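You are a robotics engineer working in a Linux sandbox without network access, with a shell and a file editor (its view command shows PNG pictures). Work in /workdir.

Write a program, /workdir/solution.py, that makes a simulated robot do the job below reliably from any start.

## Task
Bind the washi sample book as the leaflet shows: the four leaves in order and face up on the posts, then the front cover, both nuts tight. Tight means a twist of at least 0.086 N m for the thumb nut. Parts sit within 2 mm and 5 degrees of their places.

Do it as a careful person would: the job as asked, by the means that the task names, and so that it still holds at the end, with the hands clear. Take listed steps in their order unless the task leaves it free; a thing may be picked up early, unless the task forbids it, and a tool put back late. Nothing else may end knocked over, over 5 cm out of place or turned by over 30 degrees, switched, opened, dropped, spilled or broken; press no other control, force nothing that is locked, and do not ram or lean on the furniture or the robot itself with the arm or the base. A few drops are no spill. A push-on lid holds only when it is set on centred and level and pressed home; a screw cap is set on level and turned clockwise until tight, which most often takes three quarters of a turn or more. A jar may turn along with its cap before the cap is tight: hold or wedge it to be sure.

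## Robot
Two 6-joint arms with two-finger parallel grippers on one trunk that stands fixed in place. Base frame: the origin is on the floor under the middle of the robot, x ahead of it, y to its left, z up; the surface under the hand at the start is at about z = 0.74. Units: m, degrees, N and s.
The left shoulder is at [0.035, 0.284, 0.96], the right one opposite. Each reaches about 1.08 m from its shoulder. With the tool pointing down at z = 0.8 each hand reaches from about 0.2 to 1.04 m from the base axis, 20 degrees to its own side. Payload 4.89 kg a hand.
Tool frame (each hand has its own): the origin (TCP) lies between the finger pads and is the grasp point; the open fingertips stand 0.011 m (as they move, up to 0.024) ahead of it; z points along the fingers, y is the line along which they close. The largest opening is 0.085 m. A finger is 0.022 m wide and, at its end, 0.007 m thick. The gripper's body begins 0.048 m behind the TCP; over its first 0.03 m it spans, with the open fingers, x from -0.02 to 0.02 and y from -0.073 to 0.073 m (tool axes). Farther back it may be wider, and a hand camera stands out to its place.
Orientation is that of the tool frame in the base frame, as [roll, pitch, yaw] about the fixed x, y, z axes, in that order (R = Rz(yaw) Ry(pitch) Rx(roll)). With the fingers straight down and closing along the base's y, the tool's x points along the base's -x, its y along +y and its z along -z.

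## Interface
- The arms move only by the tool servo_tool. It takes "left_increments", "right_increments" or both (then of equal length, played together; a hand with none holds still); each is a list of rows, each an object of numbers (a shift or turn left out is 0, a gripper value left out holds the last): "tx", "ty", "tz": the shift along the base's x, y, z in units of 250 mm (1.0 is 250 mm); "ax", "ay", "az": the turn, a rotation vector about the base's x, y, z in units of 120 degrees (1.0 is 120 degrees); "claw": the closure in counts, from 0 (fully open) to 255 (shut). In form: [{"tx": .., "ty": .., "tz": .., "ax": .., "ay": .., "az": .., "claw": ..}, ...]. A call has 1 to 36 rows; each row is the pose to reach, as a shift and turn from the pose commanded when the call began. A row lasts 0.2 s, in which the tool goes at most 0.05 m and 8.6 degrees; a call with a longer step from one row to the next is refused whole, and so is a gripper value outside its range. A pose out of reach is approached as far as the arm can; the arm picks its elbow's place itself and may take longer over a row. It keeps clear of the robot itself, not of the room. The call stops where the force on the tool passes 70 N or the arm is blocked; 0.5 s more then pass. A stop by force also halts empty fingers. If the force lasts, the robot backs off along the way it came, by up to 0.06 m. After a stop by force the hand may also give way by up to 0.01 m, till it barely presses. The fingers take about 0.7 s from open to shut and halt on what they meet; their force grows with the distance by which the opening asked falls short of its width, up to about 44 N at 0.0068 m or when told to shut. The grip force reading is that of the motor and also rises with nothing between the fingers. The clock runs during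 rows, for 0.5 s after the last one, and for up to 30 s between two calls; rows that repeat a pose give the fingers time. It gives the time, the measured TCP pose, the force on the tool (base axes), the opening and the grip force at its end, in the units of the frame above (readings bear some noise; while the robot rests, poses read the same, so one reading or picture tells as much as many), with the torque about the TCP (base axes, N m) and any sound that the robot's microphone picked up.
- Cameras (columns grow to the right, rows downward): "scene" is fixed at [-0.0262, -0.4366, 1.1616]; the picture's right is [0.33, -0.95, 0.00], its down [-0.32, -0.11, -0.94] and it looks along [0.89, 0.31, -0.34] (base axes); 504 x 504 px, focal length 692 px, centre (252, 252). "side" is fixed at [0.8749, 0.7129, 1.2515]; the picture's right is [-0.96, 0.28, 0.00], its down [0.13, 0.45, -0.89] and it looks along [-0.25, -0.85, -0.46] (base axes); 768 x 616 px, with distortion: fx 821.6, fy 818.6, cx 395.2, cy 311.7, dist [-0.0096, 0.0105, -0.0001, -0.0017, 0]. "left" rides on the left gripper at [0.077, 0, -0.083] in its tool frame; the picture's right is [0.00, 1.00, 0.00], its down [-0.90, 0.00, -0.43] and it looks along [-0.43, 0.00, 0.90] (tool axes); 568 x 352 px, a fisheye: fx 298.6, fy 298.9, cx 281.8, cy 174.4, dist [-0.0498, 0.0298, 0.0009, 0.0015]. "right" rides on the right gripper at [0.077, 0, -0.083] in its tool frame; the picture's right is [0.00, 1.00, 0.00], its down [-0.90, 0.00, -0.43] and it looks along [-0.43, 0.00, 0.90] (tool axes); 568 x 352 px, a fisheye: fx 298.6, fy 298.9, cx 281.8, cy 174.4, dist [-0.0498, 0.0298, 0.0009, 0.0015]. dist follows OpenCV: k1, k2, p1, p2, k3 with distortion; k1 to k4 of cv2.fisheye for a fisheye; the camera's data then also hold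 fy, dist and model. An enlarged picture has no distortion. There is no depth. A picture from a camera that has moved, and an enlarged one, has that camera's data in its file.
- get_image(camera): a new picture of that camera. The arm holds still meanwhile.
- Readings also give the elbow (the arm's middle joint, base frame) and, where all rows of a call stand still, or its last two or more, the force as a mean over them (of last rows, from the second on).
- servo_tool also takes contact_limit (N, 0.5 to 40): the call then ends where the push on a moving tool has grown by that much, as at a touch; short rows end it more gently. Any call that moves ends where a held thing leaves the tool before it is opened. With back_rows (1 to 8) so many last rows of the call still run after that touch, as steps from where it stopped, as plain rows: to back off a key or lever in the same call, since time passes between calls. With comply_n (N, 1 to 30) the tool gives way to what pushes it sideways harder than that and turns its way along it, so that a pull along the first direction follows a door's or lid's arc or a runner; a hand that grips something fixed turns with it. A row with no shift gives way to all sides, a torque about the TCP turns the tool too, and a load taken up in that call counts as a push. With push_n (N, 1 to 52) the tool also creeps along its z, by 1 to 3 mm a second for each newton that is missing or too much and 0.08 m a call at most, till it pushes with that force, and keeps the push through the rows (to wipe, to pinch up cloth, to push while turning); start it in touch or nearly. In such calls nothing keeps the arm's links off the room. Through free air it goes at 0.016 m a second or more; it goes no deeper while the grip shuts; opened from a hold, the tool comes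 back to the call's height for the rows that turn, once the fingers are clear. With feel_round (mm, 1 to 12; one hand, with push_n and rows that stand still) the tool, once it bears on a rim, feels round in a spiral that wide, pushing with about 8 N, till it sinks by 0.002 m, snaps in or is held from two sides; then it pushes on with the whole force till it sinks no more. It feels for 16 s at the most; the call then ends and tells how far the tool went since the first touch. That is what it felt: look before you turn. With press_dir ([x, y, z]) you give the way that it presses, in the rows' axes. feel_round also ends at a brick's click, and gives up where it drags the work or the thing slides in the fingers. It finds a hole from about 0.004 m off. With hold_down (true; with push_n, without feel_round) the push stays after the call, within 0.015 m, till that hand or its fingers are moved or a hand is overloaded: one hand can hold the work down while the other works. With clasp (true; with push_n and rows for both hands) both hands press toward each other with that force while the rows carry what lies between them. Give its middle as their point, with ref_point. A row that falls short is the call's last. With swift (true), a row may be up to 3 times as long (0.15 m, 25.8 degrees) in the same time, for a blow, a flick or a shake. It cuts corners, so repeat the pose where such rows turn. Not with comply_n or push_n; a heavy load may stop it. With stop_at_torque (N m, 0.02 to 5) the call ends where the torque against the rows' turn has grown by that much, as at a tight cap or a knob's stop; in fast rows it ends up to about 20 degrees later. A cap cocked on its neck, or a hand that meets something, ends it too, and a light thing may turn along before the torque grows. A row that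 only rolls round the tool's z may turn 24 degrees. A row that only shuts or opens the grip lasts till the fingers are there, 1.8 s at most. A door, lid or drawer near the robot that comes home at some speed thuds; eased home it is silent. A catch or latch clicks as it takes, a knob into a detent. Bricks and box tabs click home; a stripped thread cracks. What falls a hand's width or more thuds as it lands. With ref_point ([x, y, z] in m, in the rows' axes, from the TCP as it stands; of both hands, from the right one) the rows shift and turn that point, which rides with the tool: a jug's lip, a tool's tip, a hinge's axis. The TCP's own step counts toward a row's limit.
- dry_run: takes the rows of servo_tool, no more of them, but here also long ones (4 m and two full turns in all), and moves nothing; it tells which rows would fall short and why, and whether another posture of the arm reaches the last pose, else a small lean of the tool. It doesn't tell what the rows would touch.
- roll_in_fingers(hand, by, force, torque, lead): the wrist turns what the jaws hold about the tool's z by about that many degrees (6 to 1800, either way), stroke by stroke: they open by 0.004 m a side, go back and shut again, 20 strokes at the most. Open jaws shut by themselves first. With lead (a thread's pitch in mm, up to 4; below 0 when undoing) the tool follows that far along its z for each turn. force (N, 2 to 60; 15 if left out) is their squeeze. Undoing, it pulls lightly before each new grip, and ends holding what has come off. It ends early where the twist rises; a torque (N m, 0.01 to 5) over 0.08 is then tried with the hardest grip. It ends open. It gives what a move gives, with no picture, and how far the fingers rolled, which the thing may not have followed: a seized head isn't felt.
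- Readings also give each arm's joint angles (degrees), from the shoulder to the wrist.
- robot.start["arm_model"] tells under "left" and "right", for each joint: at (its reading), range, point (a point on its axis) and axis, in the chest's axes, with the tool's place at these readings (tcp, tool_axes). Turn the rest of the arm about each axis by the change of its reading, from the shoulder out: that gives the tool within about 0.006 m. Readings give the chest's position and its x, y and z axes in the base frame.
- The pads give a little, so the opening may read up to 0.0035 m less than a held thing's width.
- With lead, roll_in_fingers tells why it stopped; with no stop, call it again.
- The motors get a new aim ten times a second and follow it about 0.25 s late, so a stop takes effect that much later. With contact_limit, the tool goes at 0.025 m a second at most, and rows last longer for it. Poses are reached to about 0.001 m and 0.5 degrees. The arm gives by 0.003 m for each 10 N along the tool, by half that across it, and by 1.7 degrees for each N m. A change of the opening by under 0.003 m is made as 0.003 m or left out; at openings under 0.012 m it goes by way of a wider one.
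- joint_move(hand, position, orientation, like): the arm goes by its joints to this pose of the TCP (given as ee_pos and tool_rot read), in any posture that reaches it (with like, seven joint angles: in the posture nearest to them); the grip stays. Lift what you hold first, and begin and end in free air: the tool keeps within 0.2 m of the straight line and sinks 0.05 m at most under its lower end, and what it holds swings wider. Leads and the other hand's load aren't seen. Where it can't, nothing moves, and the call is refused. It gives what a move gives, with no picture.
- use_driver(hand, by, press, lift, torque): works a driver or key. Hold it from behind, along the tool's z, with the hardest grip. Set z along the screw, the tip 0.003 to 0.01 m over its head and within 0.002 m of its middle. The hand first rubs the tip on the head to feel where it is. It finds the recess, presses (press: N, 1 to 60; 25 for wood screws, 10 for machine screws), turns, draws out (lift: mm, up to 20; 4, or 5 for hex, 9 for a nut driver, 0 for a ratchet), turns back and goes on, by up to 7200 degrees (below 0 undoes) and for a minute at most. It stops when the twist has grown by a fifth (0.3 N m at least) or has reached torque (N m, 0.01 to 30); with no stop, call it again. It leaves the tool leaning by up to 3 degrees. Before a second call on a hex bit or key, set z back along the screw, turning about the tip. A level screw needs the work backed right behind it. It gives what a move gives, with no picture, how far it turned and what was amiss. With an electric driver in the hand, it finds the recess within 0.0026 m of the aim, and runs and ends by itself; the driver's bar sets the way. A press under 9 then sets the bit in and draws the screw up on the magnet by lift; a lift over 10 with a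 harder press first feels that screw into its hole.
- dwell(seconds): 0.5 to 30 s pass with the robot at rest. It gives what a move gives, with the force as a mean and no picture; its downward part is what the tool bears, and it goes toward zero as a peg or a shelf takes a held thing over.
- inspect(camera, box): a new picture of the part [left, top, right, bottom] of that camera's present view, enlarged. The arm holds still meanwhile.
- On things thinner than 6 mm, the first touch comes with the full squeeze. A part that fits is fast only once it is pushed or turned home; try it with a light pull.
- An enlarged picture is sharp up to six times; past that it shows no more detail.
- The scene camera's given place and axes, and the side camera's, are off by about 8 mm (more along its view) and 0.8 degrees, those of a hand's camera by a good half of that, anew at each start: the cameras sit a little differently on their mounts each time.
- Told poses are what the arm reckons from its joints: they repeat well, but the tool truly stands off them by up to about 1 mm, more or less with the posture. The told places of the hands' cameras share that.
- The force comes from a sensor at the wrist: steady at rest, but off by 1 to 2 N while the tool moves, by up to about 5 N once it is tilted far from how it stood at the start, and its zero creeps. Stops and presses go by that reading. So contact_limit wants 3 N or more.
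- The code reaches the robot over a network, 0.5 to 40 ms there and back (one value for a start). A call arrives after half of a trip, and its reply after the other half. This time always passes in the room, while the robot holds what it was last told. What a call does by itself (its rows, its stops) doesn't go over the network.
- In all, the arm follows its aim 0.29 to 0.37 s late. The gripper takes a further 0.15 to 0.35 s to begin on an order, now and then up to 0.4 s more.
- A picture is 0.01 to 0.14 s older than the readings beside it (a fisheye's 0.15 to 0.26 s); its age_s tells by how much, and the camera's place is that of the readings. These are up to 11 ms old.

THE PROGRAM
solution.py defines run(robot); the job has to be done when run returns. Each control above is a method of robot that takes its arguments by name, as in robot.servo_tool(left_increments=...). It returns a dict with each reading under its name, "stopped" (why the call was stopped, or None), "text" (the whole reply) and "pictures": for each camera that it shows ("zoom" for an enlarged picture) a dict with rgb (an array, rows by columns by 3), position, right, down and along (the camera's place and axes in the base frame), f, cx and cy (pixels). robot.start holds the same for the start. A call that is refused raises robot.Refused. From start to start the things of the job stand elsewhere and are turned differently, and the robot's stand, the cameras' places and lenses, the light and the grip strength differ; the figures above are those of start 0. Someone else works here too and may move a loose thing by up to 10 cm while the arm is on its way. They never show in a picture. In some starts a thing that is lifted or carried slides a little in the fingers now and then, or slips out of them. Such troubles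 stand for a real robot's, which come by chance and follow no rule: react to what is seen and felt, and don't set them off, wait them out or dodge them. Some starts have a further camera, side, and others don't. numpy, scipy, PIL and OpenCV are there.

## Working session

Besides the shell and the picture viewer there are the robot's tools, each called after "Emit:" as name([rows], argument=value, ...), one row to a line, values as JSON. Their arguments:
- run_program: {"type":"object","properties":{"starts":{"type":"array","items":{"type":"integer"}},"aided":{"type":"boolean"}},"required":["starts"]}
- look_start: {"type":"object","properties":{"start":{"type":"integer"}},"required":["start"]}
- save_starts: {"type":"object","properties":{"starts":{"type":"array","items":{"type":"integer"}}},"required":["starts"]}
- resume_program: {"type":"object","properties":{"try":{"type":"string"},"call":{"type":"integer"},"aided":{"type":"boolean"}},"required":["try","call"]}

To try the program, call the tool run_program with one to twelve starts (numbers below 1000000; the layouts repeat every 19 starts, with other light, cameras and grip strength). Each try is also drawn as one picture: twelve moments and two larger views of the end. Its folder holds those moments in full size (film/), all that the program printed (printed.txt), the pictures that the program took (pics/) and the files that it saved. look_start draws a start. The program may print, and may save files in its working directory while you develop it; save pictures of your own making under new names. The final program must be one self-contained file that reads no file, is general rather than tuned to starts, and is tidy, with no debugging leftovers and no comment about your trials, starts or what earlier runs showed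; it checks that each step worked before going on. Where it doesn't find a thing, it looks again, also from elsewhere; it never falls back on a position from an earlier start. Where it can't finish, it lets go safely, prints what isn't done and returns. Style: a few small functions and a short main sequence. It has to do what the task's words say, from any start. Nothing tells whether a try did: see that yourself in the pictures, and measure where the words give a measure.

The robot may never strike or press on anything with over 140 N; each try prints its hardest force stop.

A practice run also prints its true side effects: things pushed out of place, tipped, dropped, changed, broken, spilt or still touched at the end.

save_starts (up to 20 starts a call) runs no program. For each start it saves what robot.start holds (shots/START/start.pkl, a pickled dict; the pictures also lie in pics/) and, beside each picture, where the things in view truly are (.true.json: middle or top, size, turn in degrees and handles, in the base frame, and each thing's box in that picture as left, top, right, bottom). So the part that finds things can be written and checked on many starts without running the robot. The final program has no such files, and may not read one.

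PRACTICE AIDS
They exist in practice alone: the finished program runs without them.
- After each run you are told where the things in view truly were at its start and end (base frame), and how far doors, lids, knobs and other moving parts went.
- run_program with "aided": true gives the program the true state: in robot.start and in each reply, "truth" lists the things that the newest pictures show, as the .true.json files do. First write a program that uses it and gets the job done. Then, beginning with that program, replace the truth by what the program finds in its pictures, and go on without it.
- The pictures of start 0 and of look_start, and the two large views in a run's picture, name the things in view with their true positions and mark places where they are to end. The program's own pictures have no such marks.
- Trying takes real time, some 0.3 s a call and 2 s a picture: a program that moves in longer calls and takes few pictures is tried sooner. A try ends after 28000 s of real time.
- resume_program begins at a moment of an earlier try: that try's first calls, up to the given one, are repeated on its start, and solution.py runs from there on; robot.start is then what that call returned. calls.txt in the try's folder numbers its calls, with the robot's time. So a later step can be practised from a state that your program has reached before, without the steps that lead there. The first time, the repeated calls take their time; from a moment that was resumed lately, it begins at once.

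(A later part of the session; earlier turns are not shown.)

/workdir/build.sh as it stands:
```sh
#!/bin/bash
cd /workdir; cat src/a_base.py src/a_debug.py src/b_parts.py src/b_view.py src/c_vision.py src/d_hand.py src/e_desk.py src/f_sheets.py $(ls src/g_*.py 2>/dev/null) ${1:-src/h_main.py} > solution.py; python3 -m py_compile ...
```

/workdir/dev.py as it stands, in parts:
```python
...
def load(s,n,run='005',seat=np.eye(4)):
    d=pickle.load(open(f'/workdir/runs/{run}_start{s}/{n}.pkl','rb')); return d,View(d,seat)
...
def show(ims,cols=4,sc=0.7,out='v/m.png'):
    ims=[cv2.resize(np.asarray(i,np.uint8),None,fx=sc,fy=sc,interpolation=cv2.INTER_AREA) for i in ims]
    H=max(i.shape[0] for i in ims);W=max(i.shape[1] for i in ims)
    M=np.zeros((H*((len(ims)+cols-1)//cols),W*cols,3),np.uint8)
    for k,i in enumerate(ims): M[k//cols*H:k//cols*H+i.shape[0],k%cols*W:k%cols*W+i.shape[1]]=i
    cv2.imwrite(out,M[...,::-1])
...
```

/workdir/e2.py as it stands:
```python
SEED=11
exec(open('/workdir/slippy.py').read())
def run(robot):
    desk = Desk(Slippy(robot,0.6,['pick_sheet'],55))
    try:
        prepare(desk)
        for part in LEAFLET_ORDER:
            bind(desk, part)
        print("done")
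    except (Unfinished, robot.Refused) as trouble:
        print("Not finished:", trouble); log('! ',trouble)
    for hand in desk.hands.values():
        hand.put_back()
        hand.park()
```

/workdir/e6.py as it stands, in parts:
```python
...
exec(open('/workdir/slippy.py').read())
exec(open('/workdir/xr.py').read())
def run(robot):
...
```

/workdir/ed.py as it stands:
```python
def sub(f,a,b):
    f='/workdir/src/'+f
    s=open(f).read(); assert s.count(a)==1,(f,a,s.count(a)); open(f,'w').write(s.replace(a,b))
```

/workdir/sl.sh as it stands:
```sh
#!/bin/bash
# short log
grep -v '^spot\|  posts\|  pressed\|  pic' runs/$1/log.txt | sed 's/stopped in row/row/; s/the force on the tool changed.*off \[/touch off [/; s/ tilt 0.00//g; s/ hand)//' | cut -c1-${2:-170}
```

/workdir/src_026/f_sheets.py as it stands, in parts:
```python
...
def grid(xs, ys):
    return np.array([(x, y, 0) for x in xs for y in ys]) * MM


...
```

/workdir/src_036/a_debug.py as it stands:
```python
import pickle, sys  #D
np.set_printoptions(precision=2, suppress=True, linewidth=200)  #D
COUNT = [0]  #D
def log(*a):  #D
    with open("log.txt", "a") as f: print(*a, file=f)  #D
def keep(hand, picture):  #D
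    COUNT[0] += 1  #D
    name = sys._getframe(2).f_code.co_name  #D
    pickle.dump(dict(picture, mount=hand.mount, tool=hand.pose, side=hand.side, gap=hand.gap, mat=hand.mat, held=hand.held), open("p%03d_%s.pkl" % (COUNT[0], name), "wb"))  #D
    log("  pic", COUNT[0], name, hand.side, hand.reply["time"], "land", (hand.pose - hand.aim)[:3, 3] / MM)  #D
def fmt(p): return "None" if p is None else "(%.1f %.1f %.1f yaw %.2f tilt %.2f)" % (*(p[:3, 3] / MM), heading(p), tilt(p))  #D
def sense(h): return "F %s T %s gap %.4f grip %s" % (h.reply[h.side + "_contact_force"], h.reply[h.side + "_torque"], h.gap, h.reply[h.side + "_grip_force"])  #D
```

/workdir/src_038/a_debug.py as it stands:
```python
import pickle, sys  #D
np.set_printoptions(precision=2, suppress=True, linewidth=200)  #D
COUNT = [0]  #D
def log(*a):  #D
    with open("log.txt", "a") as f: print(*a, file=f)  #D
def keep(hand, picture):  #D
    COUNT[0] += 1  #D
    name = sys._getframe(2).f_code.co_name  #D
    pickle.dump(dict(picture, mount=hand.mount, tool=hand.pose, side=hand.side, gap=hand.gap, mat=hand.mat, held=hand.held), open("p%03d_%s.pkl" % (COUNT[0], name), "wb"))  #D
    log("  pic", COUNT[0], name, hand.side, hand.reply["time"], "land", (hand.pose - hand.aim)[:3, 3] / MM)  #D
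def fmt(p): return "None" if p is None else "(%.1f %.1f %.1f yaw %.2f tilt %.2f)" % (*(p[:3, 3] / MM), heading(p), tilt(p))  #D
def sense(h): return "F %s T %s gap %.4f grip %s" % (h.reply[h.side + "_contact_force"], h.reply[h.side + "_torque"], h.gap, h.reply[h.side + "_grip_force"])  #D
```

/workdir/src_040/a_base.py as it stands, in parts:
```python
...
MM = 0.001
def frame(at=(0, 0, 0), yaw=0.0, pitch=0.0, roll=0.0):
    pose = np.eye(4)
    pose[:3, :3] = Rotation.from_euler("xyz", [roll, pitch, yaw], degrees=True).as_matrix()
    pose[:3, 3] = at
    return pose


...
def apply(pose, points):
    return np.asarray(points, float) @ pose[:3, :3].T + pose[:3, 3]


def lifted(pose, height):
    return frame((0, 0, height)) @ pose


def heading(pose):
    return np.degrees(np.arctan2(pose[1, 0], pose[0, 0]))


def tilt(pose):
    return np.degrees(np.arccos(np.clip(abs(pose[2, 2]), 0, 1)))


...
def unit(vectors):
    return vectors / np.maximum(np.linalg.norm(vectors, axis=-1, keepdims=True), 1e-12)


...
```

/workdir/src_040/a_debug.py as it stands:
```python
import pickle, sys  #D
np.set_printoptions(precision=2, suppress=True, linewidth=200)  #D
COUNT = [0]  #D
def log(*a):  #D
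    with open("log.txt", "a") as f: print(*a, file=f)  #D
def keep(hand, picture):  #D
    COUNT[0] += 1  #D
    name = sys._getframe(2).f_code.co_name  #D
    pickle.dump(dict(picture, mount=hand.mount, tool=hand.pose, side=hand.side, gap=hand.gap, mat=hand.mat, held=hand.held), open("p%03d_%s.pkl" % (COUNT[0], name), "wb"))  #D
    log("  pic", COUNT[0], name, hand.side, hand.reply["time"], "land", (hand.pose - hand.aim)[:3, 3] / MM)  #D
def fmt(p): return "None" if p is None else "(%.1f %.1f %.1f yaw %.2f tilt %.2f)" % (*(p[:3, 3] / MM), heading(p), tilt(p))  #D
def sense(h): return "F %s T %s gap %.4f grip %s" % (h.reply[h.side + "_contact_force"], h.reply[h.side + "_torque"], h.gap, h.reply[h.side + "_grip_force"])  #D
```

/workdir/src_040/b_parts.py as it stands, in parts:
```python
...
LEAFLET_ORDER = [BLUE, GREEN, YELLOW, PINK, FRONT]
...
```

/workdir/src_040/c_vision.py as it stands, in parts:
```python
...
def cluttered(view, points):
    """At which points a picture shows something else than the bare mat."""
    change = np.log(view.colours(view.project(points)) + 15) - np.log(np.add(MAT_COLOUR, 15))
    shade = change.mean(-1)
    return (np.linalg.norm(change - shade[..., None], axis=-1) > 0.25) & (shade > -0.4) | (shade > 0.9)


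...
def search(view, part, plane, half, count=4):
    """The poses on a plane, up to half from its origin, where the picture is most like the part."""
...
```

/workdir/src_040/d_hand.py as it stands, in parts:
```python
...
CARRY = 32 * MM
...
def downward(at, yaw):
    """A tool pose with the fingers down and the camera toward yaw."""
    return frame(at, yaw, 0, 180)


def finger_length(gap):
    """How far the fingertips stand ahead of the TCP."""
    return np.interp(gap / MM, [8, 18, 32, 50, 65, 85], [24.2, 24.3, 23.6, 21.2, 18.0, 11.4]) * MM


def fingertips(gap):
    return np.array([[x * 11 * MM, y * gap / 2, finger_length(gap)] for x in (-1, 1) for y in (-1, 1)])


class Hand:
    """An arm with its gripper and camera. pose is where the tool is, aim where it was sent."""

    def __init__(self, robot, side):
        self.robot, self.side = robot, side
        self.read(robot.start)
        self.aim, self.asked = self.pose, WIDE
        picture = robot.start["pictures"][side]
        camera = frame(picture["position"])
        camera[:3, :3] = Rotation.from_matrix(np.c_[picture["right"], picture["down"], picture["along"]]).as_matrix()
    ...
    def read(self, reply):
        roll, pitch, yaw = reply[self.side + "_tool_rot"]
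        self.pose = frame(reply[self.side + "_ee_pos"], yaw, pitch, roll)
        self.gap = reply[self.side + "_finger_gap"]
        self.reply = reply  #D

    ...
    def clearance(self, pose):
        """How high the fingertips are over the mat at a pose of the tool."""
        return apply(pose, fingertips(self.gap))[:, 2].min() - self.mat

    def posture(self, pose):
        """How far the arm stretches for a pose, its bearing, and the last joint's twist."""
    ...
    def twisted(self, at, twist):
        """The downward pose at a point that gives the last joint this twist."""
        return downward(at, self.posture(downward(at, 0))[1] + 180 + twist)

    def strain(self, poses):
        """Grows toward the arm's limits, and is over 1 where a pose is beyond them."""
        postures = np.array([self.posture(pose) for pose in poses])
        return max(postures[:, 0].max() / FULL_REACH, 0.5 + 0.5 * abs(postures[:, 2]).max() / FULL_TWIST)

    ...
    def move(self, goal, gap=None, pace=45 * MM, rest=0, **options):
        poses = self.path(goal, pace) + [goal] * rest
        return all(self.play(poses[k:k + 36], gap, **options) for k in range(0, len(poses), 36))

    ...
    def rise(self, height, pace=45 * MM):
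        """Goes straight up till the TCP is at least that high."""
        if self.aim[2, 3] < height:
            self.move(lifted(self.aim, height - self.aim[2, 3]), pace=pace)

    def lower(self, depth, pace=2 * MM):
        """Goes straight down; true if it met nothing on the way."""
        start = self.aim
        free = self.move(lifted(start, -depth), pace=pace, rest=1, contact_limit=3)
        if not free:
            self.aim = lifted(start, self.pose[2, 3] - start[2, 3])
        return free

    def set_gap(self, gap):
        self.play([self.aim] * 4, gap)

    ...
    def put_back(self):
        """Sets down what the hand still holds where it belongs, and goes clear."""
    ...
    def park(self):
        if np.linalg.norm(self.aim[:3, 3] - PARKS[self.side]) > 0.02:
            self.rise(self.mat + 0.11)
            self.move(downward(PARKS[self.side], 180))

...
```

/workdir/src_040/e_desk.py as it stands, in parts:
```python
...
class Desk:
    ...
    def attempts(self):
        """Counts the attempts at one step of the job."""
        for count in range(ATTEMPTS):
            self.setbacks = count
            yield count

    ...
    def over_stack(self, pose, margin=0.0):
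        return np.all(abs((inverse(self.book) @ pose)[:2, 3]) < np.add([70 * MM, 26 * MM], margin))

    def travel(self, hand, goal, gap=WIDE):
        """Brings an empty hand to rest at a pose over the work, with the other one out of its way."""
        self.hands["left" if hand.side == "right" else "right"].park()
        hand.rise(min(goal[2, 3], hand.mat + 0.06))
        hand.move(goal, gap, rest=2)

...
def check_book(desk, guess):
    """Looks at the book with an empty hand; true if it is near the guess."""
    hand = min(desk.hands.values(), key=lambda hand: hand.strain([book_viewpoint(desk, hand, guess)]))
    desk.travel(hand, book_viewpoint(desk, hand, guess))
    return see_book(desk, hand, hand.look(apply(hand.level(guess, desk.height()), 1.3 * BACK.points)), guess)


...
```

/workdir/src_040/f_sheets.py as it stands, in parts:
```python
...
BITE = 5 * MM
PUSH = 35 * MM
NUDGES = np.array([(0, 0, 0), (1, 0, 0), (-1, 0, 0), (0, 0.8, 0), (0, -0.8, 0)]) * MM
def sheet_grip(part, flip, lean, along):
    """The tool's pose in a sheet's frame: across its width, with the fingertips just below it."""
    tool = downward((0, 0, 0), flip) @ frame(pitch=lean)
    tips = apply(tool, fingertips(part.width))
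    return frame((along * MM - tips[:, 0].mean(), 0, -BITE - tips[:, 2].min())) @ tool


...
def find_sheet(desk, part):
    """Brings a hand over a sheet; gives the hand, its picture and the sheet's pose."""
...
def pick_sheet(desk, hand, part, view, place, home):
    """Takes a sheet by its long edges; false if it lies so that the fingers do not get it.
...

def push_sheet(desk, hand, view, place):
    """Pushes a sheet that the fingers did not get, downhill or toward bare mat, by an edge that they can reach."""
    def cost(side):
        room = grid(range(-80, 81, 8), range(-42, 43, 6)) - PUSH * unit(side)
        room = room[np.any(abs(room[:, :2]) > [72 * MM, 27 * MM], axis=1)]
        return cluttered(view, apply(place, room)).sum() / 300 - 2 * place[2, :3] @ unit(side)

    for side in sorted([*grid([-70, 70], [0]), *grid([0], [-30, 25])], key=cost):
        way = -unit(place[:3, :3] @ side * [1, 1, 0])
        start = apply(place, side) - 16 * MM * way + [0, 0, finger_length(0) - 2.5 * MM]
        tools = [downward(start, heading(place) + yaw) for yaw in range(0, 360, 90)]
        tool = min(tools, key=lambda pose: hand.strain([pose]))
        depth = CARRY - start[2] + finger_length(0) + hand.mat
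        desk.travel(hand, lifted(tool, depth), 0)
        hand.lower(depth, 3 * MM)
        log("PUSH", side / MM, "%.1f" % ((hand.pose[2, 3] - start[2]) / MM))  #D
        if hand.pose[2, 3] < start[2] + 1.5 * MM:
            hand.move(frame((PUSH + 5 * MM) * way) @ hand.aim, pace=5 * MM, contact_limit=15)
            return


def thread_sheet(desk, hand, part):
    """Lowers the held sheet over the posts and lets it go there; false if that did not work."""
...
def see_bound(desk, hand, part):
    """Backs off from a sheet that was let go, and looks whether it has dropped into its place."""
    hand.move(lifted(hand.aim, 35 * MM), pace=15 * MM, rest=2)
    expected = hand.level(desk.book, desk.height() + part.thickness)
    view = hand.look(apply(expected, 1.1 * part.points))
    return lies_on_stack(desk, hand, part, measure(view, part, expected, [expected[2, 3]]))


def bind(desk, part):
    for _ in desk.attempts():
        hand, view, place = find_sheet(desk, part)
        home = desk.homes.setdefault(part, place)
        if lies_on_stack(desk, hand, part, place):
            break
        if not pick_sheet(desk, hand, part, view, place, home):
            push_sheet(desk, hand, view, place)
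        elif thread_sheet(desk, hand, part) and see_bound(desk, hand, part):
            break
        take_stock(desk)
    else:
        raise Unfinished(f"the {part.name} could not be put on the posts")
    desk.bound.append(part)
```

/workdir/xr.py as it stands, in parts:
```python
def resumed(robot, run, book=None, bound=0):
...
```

View /workdir/v/m.png

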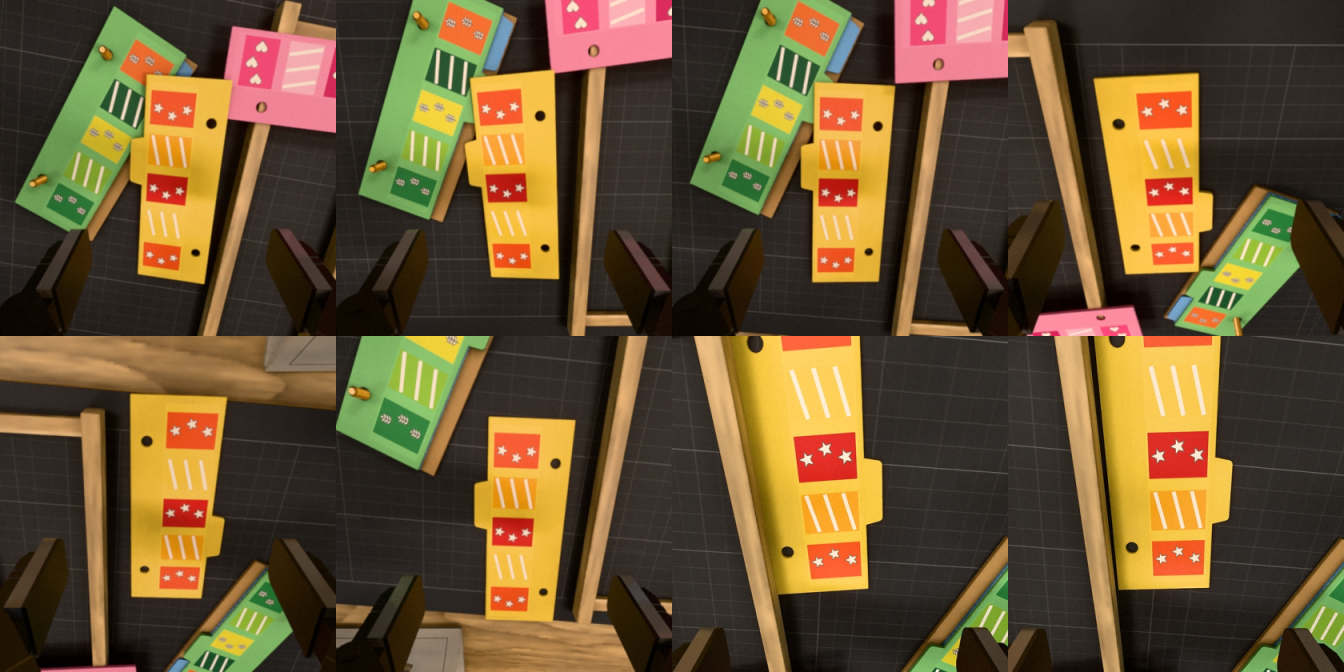

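```bash
cd /workdir && cat xr.py; echo; cat e7.py | head -40; grep -n 'pic 2[3-9] \|pic 4[0-3] \|pic 5[89] ' runs/042_start76/log.txt | cut -c1-60; head -3 runs/042_start76/calls.txt | cut -c1-150; awk '{print}' runs/042_start76/calls.txt | grep -n 'get_image\|inspect' | sed -n '23,26p;40,42p;57,59p' | cut -c1-100
```

```text
def resumed(robot, run, book=None, bound=0):
    import glob
    for s in ('left','right'):
        robot.start.setdefault("pictures",{})[s]=robot.get_image(camera=s)["pictures"][s]
    desk=Desk(robot)
    for f in sorted(glob.glob(f'/workdir/runs/{run}/p*.pkl')):
        if 'calibrate' in f: continue
        d=pickle.load(open(f,'rb')); h=desk.hands[d['side']]; h.mount,h.mat=d['mount'],d['mat']
    import re
    txt=open(f'/workdir/runs/{run}/log.txt').read()
    for s,h in desk.hands.items():
        m=re.search(r'calib %s \[(.*?)\] \[(.*?)\] \((\S+) (\S+) (\S+) yaw (\S+)'%s,txt)
        first=pickle.load(open([f for f in sorted(glob.glob(f'/workdir/runs/{run}/p*calibrate.pkl')) if pickle.load(open(f,'rb'))['side']==s][0],'rb'))
        h.mount=first['mount']@screw(np.r_[np.array(m[1].split(),float)*MM,np.radians(np.array(m[2].split(),float))]); h.mat=float(m[5])*MM-3*MM
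        desk.book=frame(np.array([m[3],m[4],m[5]],float)*MM,float(m[6]))
    if book is not None: desk.book=book
    desk.bound=[BACK,*LEAFLET_ORDER[:bound]]
    return desk
def st(h,tag): log(tag,h.reply['time'],fmt(h.pose),sense(h))

_thread=thread_sheet
DONE=set()
def thread_sheet(desk,hand,part):
    if part in DONE: return _thread(desk,hand,part)
    DONE.add(part)
    rng=np.random.default_rng(int(abs(desk.book[0,3])*1e3)*7+len(DONE))
    off=rng.normal(size=2); off=unit(off)*rng.uniform(2.5,6)*MM
    hand.carry(beside(desk,hand,inverse(hand.held)))
    hand.carry(lifted(desk.book, POST_HEIGHT + part.thickness + 10 * MM))
    hand.carry(desk.book@frame((*off,POST_HEIGHT+part.thickness+rng.uniform(2,8)*MM),rng.normal()*1.0))
    log('! drop',np.round(off/MM))
    hand.let_go(); hand.set_gap(hand.gap)
    return False
def run(robot):
    desk = Desk(robot)
    try:
        prepare(desk)
        for part in LEAFLET_ORDER:
            bind(desk, part)
        print("done")
    except (Unfinished, robot.Refused) as trouble:
        print("Not finished:", trouble); log('! ',trouble)
    for hand in desk.hands.values():
        hand.put_back()
        hand.park()
96:  pic 23 check_book left 202.3 land [-0.49 -0.53 -0.2 ]
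101:  pic 24 survey right 212.1 land [-0.3  0.3  0.1]
104:  pic 25 survey left 219.2 land [-0.4 -0.6  0.1]
108:  pic 26 find_sheet right 228.2 land [-0.76 -0.25 -0.22]
116:  pic 27 check_book left 256.8 land [-0.06 -0.72  0.  ]
121:  pic 28 survey right 267.5 land [-0.4  0.3 -0.3]
125:  pic 29 find_sheet right 273.4 land [-0.43 -0.4  -0.02]
187:  pic 40 check_book left 450.9 land [-1.22 -1.76 -0.5 ]
192:  pic 41 survey left 454.8 land [-0.7 -2.  -0.1]
196:  pic 42 find_sheet right 464.4 land [-0.62  0.38 -0.7 ]
210:  pic 43 check_book left 510.4 land [-0.84 -1.24 -1.1 ]
313:  pic 58 survey right 776.5 land [ 0.3  0.1 -0.4]
317:  pic 59 find_sheet left 786.2 land [-1.29 -3.23 -1.4 ]
1 2.5 s servo_tool
2 5.3 s servo_tool
3 5.3 s get_image
92:92 202.3 s inspect
96:96 212.1 s get_image
99:99 219.2 s get_image
102:102 228.2 s inspect
194:194 450.9 s inspect
196:196 454.9 s get_image
199:199 464.4 s inspect
322:322 765.8 s inspect
326:326 776.6 s get_image
329:329 786.2 s inspect
```

```bash
cd /workdir && python3 - <<'E'
from ed import sub
s=open('src/f_sheets.py').read()
a=s.index('def push_sheet'); b=s.index('def thread_sheet')
s=s[:a]+'''def drag_sheet(desk, hand, view, place):
    """Presses on the middle of a sheet that the fingers did not get, and drags it downhill or toward bare mat."""
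    def cost(way):
        room = grid(range(-80, 81, 8), range(-48, 49, 4)) + DRAG * way
        room = room[np.any(abs(room[:, :2]) > [72 * MM, 27 * MM], axis=1)]
        reach = hand.posture(downward(apply(place, DRAG * way), 0))[0]
        return cluttered(view, apply(place, room)).sum() / 450 + 2 * place[2, :3] @ way + 1.5 * reach

    ways = [frame(yaw=angle)[:3, 0] for angle in range(0, 360, 30)]
    log("  drag costs", np.array([cost(way) for way in ways]))  #D
    shift = DRAG * unit(place[:3, :3] @ min(ways, key=cost) * [1, 1, 0])
    for lean in (0, -10, -20, -30):
        tool = hand.twisted(place[:3, 3] + [0, 0, 25 * MM], 0) @ frame(pitch=lean) @ frame((0, 0, -finger_length(0)))
        if hand.strain([tool, frame(shift) @ tool]) < 0.98:
            break
    desk.travel(hand, tool, 0)
    if not hand.lower(30 * MM, 3 * MM):
        pressed = lifted(hand.aim, -3 * MM)
        hand.move(pressed, rest=1)
        log("DRAG", lean, shift[:2] / MM, fmt(place), sense(hand))  #D
        hand.move(frame(shift) @ pressed, pace=4 * MM)
        log("  dragged", sense(hand))  #D


'''+s[b:]
s=s.replace('push_sheet(','drag_sheet(').replace('PUSH = 35 * MM','DRAG = 30 * MM')
open('src/f_sheets.py','w').write(s)
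E
cat > e9.py <<'E'
exec(open('/workdir/xr.py').read())
def run(robot):
    desk=resumed(robot,RUN,bound=BOUND)
    check_book(desk,desk.book)
    part=LEAFLET_ORDER[BOUND]
    import re
    m=re.search(r'measure %s \((\S+) (\S+) (\S+) yaw (\S+)'%part.name,open(f'/workdir/runs/{RUN}/log.txt').read())
    desk.homes[part]=frame(np.array([m[1],m[2],m[3]],float)*MM,float(m[4]))
    try:
        bind(desk,part)
        print('done')
    except (Unfinished, robot.Refused) as trouble:
        print("Not finished:", trouble); log('! ',trouble)
    for hand in desk.hands.values():
        hand.put_back(); hand.park()
ATTEMPTS=8
RUN,BOUND='042_start76',2
E
sed -i "s/    elif l.startswith('PUSH').*/    elif l.startswith('DRAG'): o.append('DRAG'+','.join(l.split('(')[0].replace('[',' ').replace(']',' ').split()[1:]))/" st.sh
./build.sh e9.py
```

```text
1215 solution.py
```

Emit:
resume_program(try="042_start76", call=92)

```text
start 76: the program ran to its end; ended at 295 s after 45 calls; force stops 0; side effects: none; picture: runs/043_start76/film.png
truly, at the start (base frame, m): back cover middle [0.761, -0.013, 0.758], turned 112.0 degrees; blue sample leaf middle [0.883, 0.059, 0.763], turned -134.0 degrees; green sample leaf middle [0.633, -0.3, 0.763], turned -139.0 degrees; yellow sample leaf middle [0.946, -0.005, 0.763], turned -138.0 degrees; pink sample leaf middle [0.821, 0.124, 0.763], turned -133.0 degrees; front cover middle [0.573, -0.239, 0.763], turned -134.0 degrees; thumb nut middle [0.543, -0.143, 0.753], turned -136.0 degrees; thumb nut middle [0.496, -0.188, 0.753], turned -136.0 degrees; short leaf rest middle [0.604, -0.271, 0.755], turned -136.0 degrees; sample book leaflet middle [0.846, -0.359, 0.873], turned -131.0 degrees; black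 work mat middle [0.704, -0.064, 0.744], turned -136.0 degrees; long leaf rest middle [0.886, 0.056, 0.755], turned -136.0 degrees
truly, at the end (base frame, m): back cover middle [0.761, -0.013, 0.758], turned 112.0 degrees; blue sample leaf middle [0.761, -0.014, 0.752], turned 112.0 degrees; green sample leaf middle [0.761, -0.013, 0.754], turned 112.0 degrees; yellow sample leaf middle [0.762, -0.013, 0.756], turned 112.0 degrees; pink sample leaf middle [0.821, 0.125, 0.763], turned -133.0 degrees; front cover middle [0.573, -0.239, 0.763], turned -134.0 degrees; thumb nut middle [0.543, -0.143, 0.753], turned -136.0 degrees; thumb nut middle [0.496, -0.188, 0.753], turned -136.0 degrees; short leaf rest middle [0.604, -0.271, 0.755], turned -136.0 degrees
done
```

```bash
cd /workdir && ./st.sh 043_start76
```

```text
== 043_start76
| yellow r180/12@13 MISS R | yellow r180/12@13 low7.8
```

Emit:
resume_program(try="042_start76", call=322)

```text
start 76: the program ran to its end; ended at 1210 s after 172 calls; force stops 0; side effects: none; picture: runs/044_start76/film.png
truly, at the start (base frame, m): back cover middle [0.761, -0.013, 0.758], turned 112.0 degrees; blue sample leaf middle [0.883, 0.059, 0.763], turned -134.0 degrees; green sample leaf middle [0.633, -0.3, 0.763], turned -139.0 degrees; yellow sample leaf middle [0.946, -0.005, 0.763], turned -138.0 degrees; pink sample leaf middle [0.821, 0.124, 0.763], turned -133.0 degrees; front cover middle [0.573, -0.239, 0.763], turned -134.0 degrees; thumb nut middle [0.543, -0.143, 0.753], turned -136.0 degrees; thumb nut middle [0.496, -0.188, 0.753], turned -136.0 degrees; short leaf rest middle [0.604, -0.271, 0.755], turned -136.0 degrees; sample book leaflet middle [0.846, -0.359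, 0.873], turned -131.0 degrees; black work mat middle [0.704, -0.064, 0.744], turned -136.0 degrees; long leaf rest middle [0.886, 0.056, 0.755], turned -136.0 degrees
truly, at the end (base frame, m): back cover middle [0.761, -0.013, 0.758], turned 112.0 degrees; blue sample leaf middle [0.761, -0.014, 0.752], turned 112.0 degrees; green sample leaf middle [0.76, -0.014, 0.754], turned 112.0 degrees; yellow sample leaf middle [0.906, -0.023, 0.749], turned -38.0 degrees; pink sample leaf middle [0.824, 0.132, 0.763], turned -121.0 degrees; front cover middle [0.573, -0.239, 0.763], turned -134.0 degrees; thumb nut middle [0.543, -0.143, 0.753], turned -136.0 degrees; thumb nut middle [0.496, -0.188, 0.753], turned -136.0 degrees; short leaf rest middle [0.604, -0.271, 0.755], turned -136.0 degrees
Not finished: the yellow leaf could not be put on the posts
```

```bash
cd /workdir && grep -i 'drag\|STOP\|^plan' runs/043_start76/log.txt | sed 's/stopped in row/row/; s/the force on the tool changed.*off \[/touch off [/' | cut -c1-170; echo; grep -i 'drag\|STOP\|^plan' runs/044_start76/log.txt | sed 's/stopped in row/row/; s/the force on the tool changed.*off \[/touch off [/' | cut -c1-170 | head -24
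```

```text
plan yellow leaf right 180 12 13 1.75 [0.96 0.79 0.52 0.5  0.45 0.23 0.02 0.12 0.17 0.23 0.23]
   STOP right 221.3 row 9 (right hand): touch off [-0.04 -0.18  4.19] F [0.1, -0.9, 0.8] T [0.11, -0.01, 0.03] gap 0.0568 grip 0.0
  drag costs [1.24 1.33 1.51 1.69 1.76 1.74 1.68 1.53 1.38 1.24 1.12 1.11]
plan yellow leaf right 180 12 13 1.71 [0.96 0.73 0.52 0.52 0.45 0.23 0.02 0.1  0.1  0.1  0.1 ]
   STOP right 265.5 row 10 (right hand): touch off [ 0.01 -0.03  2.59] F [-0.7, -0.5, 0.7] T [0.05, -0.07, 0.01] gap 0.0573 grip 0.0

plan yellow leaf left 0 0 -52 8.76 [0.38 0.38 0.5  0.7  0.71 0.61 0.54 0.61 0.61 0.74 0.92]
   STOP left 786.0 row 7 (left hand): touch off [-0.78 -0.18  6.59] F [0.1, -1.1, 0.1] T [0.14, 0.02, 0.01] gap 0.0573 grip 0.1
  drag costs [1.63 1.63 1.56 1.52 1.47 1.47 1.46 1.44 1.33 1.38 1.45 1.61]
   STOP left 800.4 row 15 (left hand): touch off [0.42 0.07 1.86] F [-0.1, 0.4, 0.9] T [-0.09, -0.02, 0.04] gap 0.0000 grip 32.4
DRAG -20 [-27.66 -11.61] (905.8 -14.7 757.1 yaw -37.25 tilt 2.83) F [-1.4, 0.9, 4.9] T [-0.03, 0.03, 0.05] gap 0.0000 grip 32.7
  dragged F [2.4, 1.1, 4.6] T [0.04, 0.02, 0.02] gap 0.0000 grip 31.5
plan yellow leaf left 0 0 -52 9.89 [0.6  0.6  0.71 0.87 0.96 0.78 0.62 0.6  0.62 0.71 0.9 ]
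   STOP left 838.8 row 6 (left hand): touch off [-0.58  0.26 15.37] F [0.0, -0.4, -0.1] T [0.03, 0.03, 0.03] gap 0.0573 grip 0.1
  drag costs [1.78 1.73 1.63 1.52 1.45 1.42 1.43 1.35 1.29 1.39 1.52 1.7 ]
   STOP left 852.3 row 12 (left hand): touch off [-0.42  0.15  8.53] F [-0.9, 0.2, 0.7] T [-0.06, -0.08, 0.05] gap 0.0000 grip 32.1
DRAG -20 [-27.79 -11.3 ] (908.5 -19.1 750.4 yaw -37.87 tilt 0.00) F [-1.9, 0.8, 3.9] T [-0.08, -0.11, 0.04] gap 0.0000 grip 31.6
  dragged F [1.4, 1.8, 3.4] T [-0.12, -0.09, 0.01] gap 0.0000 grip 32.4
plan yellow leaf left 180 0 -52 9.89 [0.6  0.6  0.72 0.87 0.94 0.76 0.6  0.6  0.6  0.72 0.9 ]
   STOP left 878.9 row 6 (left hand): touch off [ 0.15 -0.35 15.22] F [-0.2, -0.8, -0.2] T [0.08, 0.0, 0.02] gap 0.0573 grip 0.0
  drag costs [1.78 1.73 1.66 1.56 1.47 1.42 1.43 1.35 1.29 1.37 1.49 1.7 ]
   STOP left 889.0 row 12 (left hand): touch off [-0.24  0.06  8.48] F [-0.9, 0.1, 0.9] T [-0.01, -0.04, 0.05] gap 0.0000 grip 32.3
DRAG -20 [-27.77 -11.35] (908.4 -18.9 750.6 yaw -37.77 tilt 0.00) F [-1.8, 1.1, 5.0] T [-0.06, 0.02, 0.03] gap 0.0000 grip 31.6
  dragged F [1.3, 1.3, 3.3] T [-0.06, -0.08, 0.0] gap 0.0000 grip 31.8
plan yellow leaf left 180 0 -52 9.89 [0.6  0.6  0.71 0.87 0.96 0.78 0.6  0.62 0.64 0.67 0.9 ]
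   STOP left 917.8 row 7 (left hand): touch off [-0.04 -0.53 15.14] F [0.0, -0.2, 0.5] T [0.0, 0.01, 0.01] gap 0.0573 grip 0.1
  drag costs [1.78 1.73 1.64 1.53 1.45 1.42 1.43 1.34 1.29 1.39 1.52 1.7 ]
   STOP left 928.0 row 12 (left hand): touch off [ 0.4  -0.27  8.5 ] F [-0.5, 0.6, 0.1] T [-0.1, -0.06, 0.04] gap 0.0000 grip 31.8
DRAG -20 [-27.78 -11.32] (908.5 -19.0 750.5 yaw -37.83 tilt 0.00) F [-1.2, 0.8, 4.4] T [-0.06, 0.01, 0.04] gap 0.0000 grip 31.6
  dragged F [1.4, 1.3, 3.0] T [-0.01, -0.08, 0.02] gap 0.0000 grip 31.5
```

```bash
cd /workdir && cp src_040/f_sheets.py src/f_sheets.py && python3 - <<'E'
from ed import sub
s=open('src/f_sheets.py').read()
a=s.index('def push_sheet'); b=s.index('def thread_sheet')
s=s[:a]+'''def make_room(hand, part):
    """Sweeps the fingers to both sides just over a sheet, so that their backs move aside what is too close to it."""
    hand.rise(hand.aim[2, 3] + 10 * MM)
    hand.set_gap(0.6 * part.width)
    hand.lower(hand.clearance(hand.pose), 3 * MM)
    over = lifted(hand.aim, 1.5 * MM)
    log("ROOM %.1f" % (hand.clearance(over) / MM))  #D
    for side in (0, 20, -20, 0):
        hand.move(over @ frame((0, side * MM, 0)), pace=5 * MM, contact_limit=15)


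def push_sheet(desk, hand, view, place):
    """Pushes a sheet by an edge that the fingers can reach: downhill, toward bare mat, and rather nearer than away."""
    def cost(side):
        shift = -PUSH * unit(side)
        room = grid(range(-80, 81, 8), range(-42, 43, 6)) + shift
        room = room[np.any(abs(room[:, :2]) > [72 * MM, 27 * MM], axis=1)]
        reach = hand.posture(downward(apply(place, shift), 0))[0]
        return cluttered(view, apply(place, room)).sum() / 300 - 2 * place[2, :3] @ unit(side) + 1.5 * reach

    for side in sorted([*grid([-70, 70], [0]), *grid([0], [-30, 25])], key=cost)[:3]:
        way = -unit(place[:3, :3] @ side * [1, 1, 0])
        start = apply(place, side) - 16 * MM * way - [0, 0, 2.5 * MM]
        depth = CARRY + hand.mat - start[2]
        tools = [tips_at(start + [0, 0, depth], heading(place) + yaw, lean, 0)
                 for lean in (0, -15, -30) for yaw in range(0, 360, 90)]
        tool = min(tools, key=lambda pose: max(hand.strain([pose]), 0.97))
        desk.travel(hand, tool, 0)
        hand.lower(depth, 3 * MM)
        log("PUSH", side / MM, "%.1f" % ((hand.clearance(hand.pose) + hand.mat - start[2]) / MM), "%.0f" % tilt(tool))  #D
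        if hand.clearance(hand.pose) < start[2] - hand.mat + 1.5 * MM:
            hand.move(frame((PUSH + 5 * MM) * way) @ hand.aim, pace=5 * MM, contact_limit=15)
            return


'''+s[b:]
open('src/f_sheets.py','w').write(s)
sub('f_sheets.py','''    tool = downward((0, 0, 0), flip) @ frame(pitch=lean)
    tips = apply(tool, fingertips(part.width))
    return frame((along * MM - tips[:, 0].mean(), 0, -BITE - tips[:, 2].min())) @ tool
''','''    return tips_at((along * MM, 0, -BITE), flip, lean, part.width)
''')
sub('d_hand.py','''class Hand:
''','''def tips_at(point, yaw, lean, gap):
    """A leaning tool pose that has the fingertips round a point, and their lowest corners level with it."""
    tool = downward((0, 0, 0), yaw) @ frame(pitch=lean)
    tips = apply(tool, fingertips(gap))
    return frame(point - np.r_[tips[:, :2].mean(0), tips[:, 2].min()]) @ tool


class Hand:
''')
sub('f_sheets.py','''    for _ in desk.attempts():
        hand, view, place = find_sheet(desk, part)
''','''    missed = 0
    for _ in desk.attempts():
        hand, view, place = find_sheet(desk, part)
''')
sub('f_sheets.py','''        if not pick_sheet(desk, hand, part, view, place, home):
            push_sheet(desk, hand, view, place)
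        elif thread_sheet(desk, hand, part) and see_bound(desk, hand, part):
            break
''','''        if pick_sheet(desk, hand, part, view, place, home):
            if thread_sheet(desk, hand, part) and see_bound(desk, hand, part):
                break
        elif next(remedies) == "make room" and not desk.over_stack(place, 15 * MM):
            make_room(hand, part)
        else:
            push_sheet(desk, hand, view, place)
''')
sub('f_sheets.py','''    missed = 0
''','''    remedies = itertools.cycle(["make room", "push"])
''')
E
sed -i "s/    elif l.startswith('DRAG').*/    elif l[:4] in ('PUSH','ROOM'): o.append(l[:4]+','.join(l[4:].replace('[',' ').replace(']',' ').split()))/" st.sh
./build.sh e9.py
```

```text
1235 solution.py
```

Emit:
resume_program(try="042_start76", call=322)

```text
start 76: the program ran to its end; ended at 1099 s after 138 calls; force stops 0; side effects: none; picture: runs/045_start76/film.png
truly, at the start (base frame, m): back cover middle [0.761, -0.013, 0.758], turned 112.0 degrees; blue sample leaf middle [0.883, 0.059, 0.763], turned -134.0 degrees; green sample leaf middle [0.633, -0.3, 0.763], turned -139.0 degrees; yellow sample leaf middle [0.946, -0.005, 0.763], turned -138.0 degrees; pink sample leaf middle [0.821, 0.124, 0.763], turned -133.0 degrees; front cover middle [0.573, -0.239, 0.763], turned -134.0 degrees; thumb nut middle [0.543, -0.143, 0.753], turned -136.0 degrees; thumb nut middle [0.496, -0.188, 0.753], turned -136.0 degrees; short leaf rest middle [0.604, -0.271, 0.755], turned -136.0 degrees; sample book leaflet middle [0.846, -0.359, 0.873], turned -131.0 degrees; black work mat middle [0.704, -0.064, 0.744], turned -136.0 degrees; long leaf rest middle [0.886, 0.056, 0.755], turned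 -136.0 degrees
truly, at the end (base frame, m): back cover middle [0.761, -0.013, 0.758], turned 112.0 degrees; blue sample leaf middle [0.761, -0.013, 0.752], turned 112.0 degrees; green sample leaf middle [0.761, -0.014, 0.754], turned 112.0 degrees; yellow sample leaf middle [0.761, -0.014, 0.756], turned 112.0 degrees; pink sample leaf middle [0.858, 0.17, 0.763], turned -107.0 degrees; front cover middle [0.573, -0.239, 0.763], turned -134.0 degrees; thumb nut middle [0.543, -0.143, 0.753], turned -136.0 degrees; thumb nut middle [0.496, -0.188, 0.753], turned -136.0 degrees; short leaf rest middle [0.605, -0.271, 0.755], turned -136.0 degrees
done
```

Emit:
resume_program(try="042_start76", call=194)

```text
start 76: the program ran to its end; ended at 654 s after 88 calls; force stops 0; side effects: none; picture: runs/046_start76/film.png
truly, at the start (base frame, m): back cover middle [0.761, -0.013, 0.758], turned 112.0 degrees; blue sample leaf middle [0.883, 0.059, 0.763], turned -134.0 degrees; green sample leaf middle [0.633, -0.3, 0.763], turned -139.0 degrees; yellow sample leaf middle [0.946, -0.005, 0.763], turned -138.0 degrees; pink sample leaf middle [0.821, 0.124, 0.763], turned -133.0 degrees; front cover middle [0.573, -0.239, 0.763], turned -134.0 degrees; thumb nut middle [0.543, -0.143, 0.753], turned -136.0 degrees; thumb nut middle [0.496, -0.188, 0.753], turned -136.0 degrees; short leaf rest middle [0.604, -0.271, 0.755], turned -136.0 degrees; sample book leaflet middle [0.846, -0.359, 0.873], turned -131.0 degrees; black work mat middle [0.704, -0.064, 0.744], turned -136.0 degrees; long leaf rest middle [0.886, 0.056, 0.755], turned -136.0 degrees
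truly, at the end (base frame, m): back cover middle [0.761, -0.013, 0.758], turned 112.0 degrees; blue sample leaf middle [0.761, -0.014, 0.752], turned 112.0 degrees; green sample leaf middle [0.761, -0.014, 0.754], turned 112.0 degrees; yellow sample leaf middle [0.762, -0.013, 0.756], turned 112.0 degrees; pink sample leaf middle [0.821, 0.127, 0.763], turned -125.0 degrees; front cover middle [0.573, -0.239, 0.763], turned -134.0 degrees; thumb nut middle [0.543, -0.143, 0.753], turned -136.0 degrees; thumb nut middle [0.496, -0.188, 0.753], turned -136.0 degrees; short leaf rest middle [0.605, -0.271, 0.755], turned -136.0 degrees
done
```

```bash
cd /workdir && ./st.sh 045_start76 046_start76
```

```text
== 045_start76
| yellow l0/0@-52 MISS ROOM9.3 R | yellow l0/0@-52 MISS PUSH70.,0.,0.,0.0,30 R | yellow l180/0@-52 MISS ROOM3.5 R | yellow l180/0@-52 MISS PUSH70.,0.,0.,0.2,30 R | yellow l0/0@13 MISS ROOM3.7 R | yellow r0/18@52 R SHORT@1037.3 SHORT@1044.3 | yellow r180/18@52 low13.0
== 046_start76
| yellow r0/18@52 MISS ROOM3.5 R | yellow r0/18@52 R SHORT@558.1 SHORT@565.2 | yellow r180/18@39 SLIP@600.4 R | yellow r180/18@52 low9.6
```

```bash
cd /workdir && ./sl.sh 046_start76 150 | grep -v 'post \|^mat\|measure green\|book (' | sed -n 9,40p; python3 - <<'E'
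from dev import *
ims=[]
for r in ('046','045'):
  fs=sorted(glob.glob(f'runs/{r}_start76/*_sheet.pkl'))
  for f in fs[:4] if r=='046' else fs[:8]:
    d=pickle.load(open(f,'rb'))
    i=np.asarray(d['rgb']); s=420/max(i.shape[:2]); ims.append(cv2.resize(i,None,fx=s,fy=s,interpolation=cv2.INTER_AREA)); print(f[-21:-4],end=' ')
show(ims,4,0.7)
E
```

```text
RECOVER
preplan yellow leaf right 180 6 39 1.61 [0 0 0 0 0 0 0 0 0 0 0]
  measure yellow leaf (879.5 -49.5 750.1 yaw -42.95 tilt 0.57) [1.   1.   1.   1.   1.   0.83] like 0.91 True
on stack? (-78.3 -99.5 -6.6 yaw -155.13)
plan yellow leaf right 0 18 52 5.54 [0.26 0.3  0.47 0.64 0.58 0.4  0.24 0.26 0.26 0.19 0.62]
gripped sheet 0.0 F [-0.6, 0.2, 5.2] T [0.02, 0.15, -0.01] gap 0.0500 grip 12.1
  measure yellow leaf (859.4 -58.8 784.9 yaw 111.83 tilt 0.52) [0.55 0.58 1.   0.   0.   0.25] like 0.59 True
  measure yellow leaf (859.4 -58.8 784.9 yaw 111.83 tilt 0.53) [0.55 0.58 1.   0.   0.   0.25] like 0.59 True
  measure yellow leaf (858.2 -58.9 787.2 yaw 111.81 tilt 13.43) [0.58 0.44 0.29 0.   0.   0.25] like 0.57 True
  measure yellow leaf (858.3 -59.0 787.1 yaw 111.80 tilt 13.20) [0.58 0.42 0.29 0.   0.   0.25] like 0.57 True
  measure yellow leaf (860.0 -58.0 788.8 yaw 112.07 tilt 10.51) [0.49 0.55 0.42 0.   0.   0.17] like 0.57 True
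  measure yellow leaf (860.0 -58.1 788.7 yaw 112.08 tilt 10.17) [0.51 0.55 0.42 0.   0.   0.08] like 0.57 True
  measure yellow leaf (859.4 -58.7 784.9 yaw 111.82 tilt 0.59) [0.55 0.56 1.   0.   0.   0.25] like 0.59 True
  measure yellow leaf (859.4 -58.7 784.9 yaw 111.82 tilt 0.56) [0.55 0.56 1.   0.   0.   0.25] like 0.59 True
  measure yellow leaf (859.4 -58.8 784.9 yaw 111.83 tilt 0.60) [0.55 0.58 1.   0.   0.   0.25] like 0.59 True
  measure yellow leaf (859.4 -58.8 784.9 yaw 111.83 tilt 0.59) [0.55 0.58 1.   0.   0.   0.25] like 0.59 True
RECOVER
   STOP right 558.1 SHORT off [-57.57  15.79  -5.97] F [-0.6, -0.5, 0.5] T [0.06, -0.08, 0.01] gap 0.0500 grip 20.1
   STOP right 565.2 SHORT off [ -2.1  -0.8 -21. ] F [-0.5, -0.5, -0.2] T [0.08, -0.04, -0.01] gap 0.0620 grip 0.1
preplan yellow leaf right 180 12 13 1.46 [0 0 0 0 0 0 0 0 0 0 0]
  measure yellow leaf (890.3 -53.4 750.4 yaw 137.42 tilt 0.61) [1.  1.  1.  1.  0.5 0.5] like 0.90 True
on stack? (-86.1 -108.0 -6.3 yaw 25.14)
plan yellow leaf right 180 18 39 2.42 [0.92 0.46 0.28 0.4  0.44 0.28 0.17 0.17 0.12 0.12 0.1 ]
   STOP right 594.2 row 11 (right: touch off [0.33 0.06 1.05] F [0.3, -0.3, 0.7] T [0.03, 0.05, 0.0] gap 0.0568 grip 0.1
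gripped sheet 0.0 F [-0.6, -1.3, 3.7] T [0.08, 0.11, -0.02] gap 0.0500 grip 19.6
   STOP right 600.4 row 9 (right: the held thing left the tool; the commanded pose is now the measured one off [ 0.37 -0.28 -0.52] F [0.3, -0.3, -0.1]
RECOVER
preplan yellow leaf right 180 12 13 1.47 [0 0 0 0 0 0 0 0 0 0 0]
  measure yellow leaf (835.5 7.2 759.7 yaw 114.23 tilt 6.55) [1.   0.92 1.   1.   0.5  0.42] like 0.87 True
on stack? (-9.0 -80.3 3.0 yaw 2.16 tilt 6.55)
plan yellow leaf right 180 18 52 2.28 [0.14 0.14 0.23 0.27 0.32 0.23 0.21 0.39 0.3  0.07 0.05]
gripped sheet -0.0 F [-0.3, -0.3, 0.8] T [0.05, 0.0, -0.03] gap 0.0500 grip 19.7
6/p003_find_sheet 6/p008_find_sheet p009_thread_sheet 6/p012_find_sheet 6/p003_find_sheet 6/p006_find_sheet 6/p009_find_sheet 6/p012_find_sheet 6/p015_find_sheet 6/p018_find_sheet p019_thread_sheet 6/p022_find_sheet 
```

View /workdir/v/m.png

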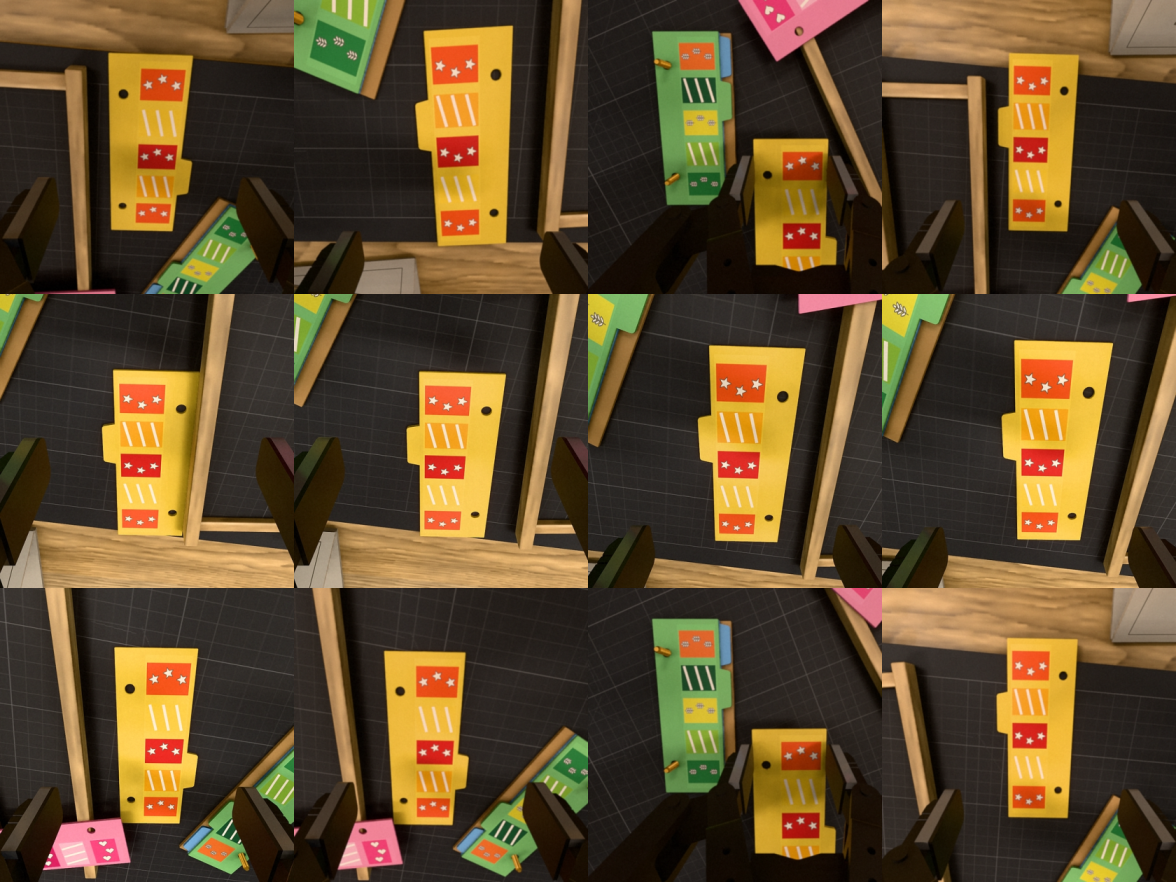

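```bash
cd /workdir && sed -i 's/^SEED=11/SEED=23/; s/Slippy(robot,0.6,/Slippy(robot,0.7,/' e2.py && ./build.sh e2.py
```

```text
1232 solution.py
```

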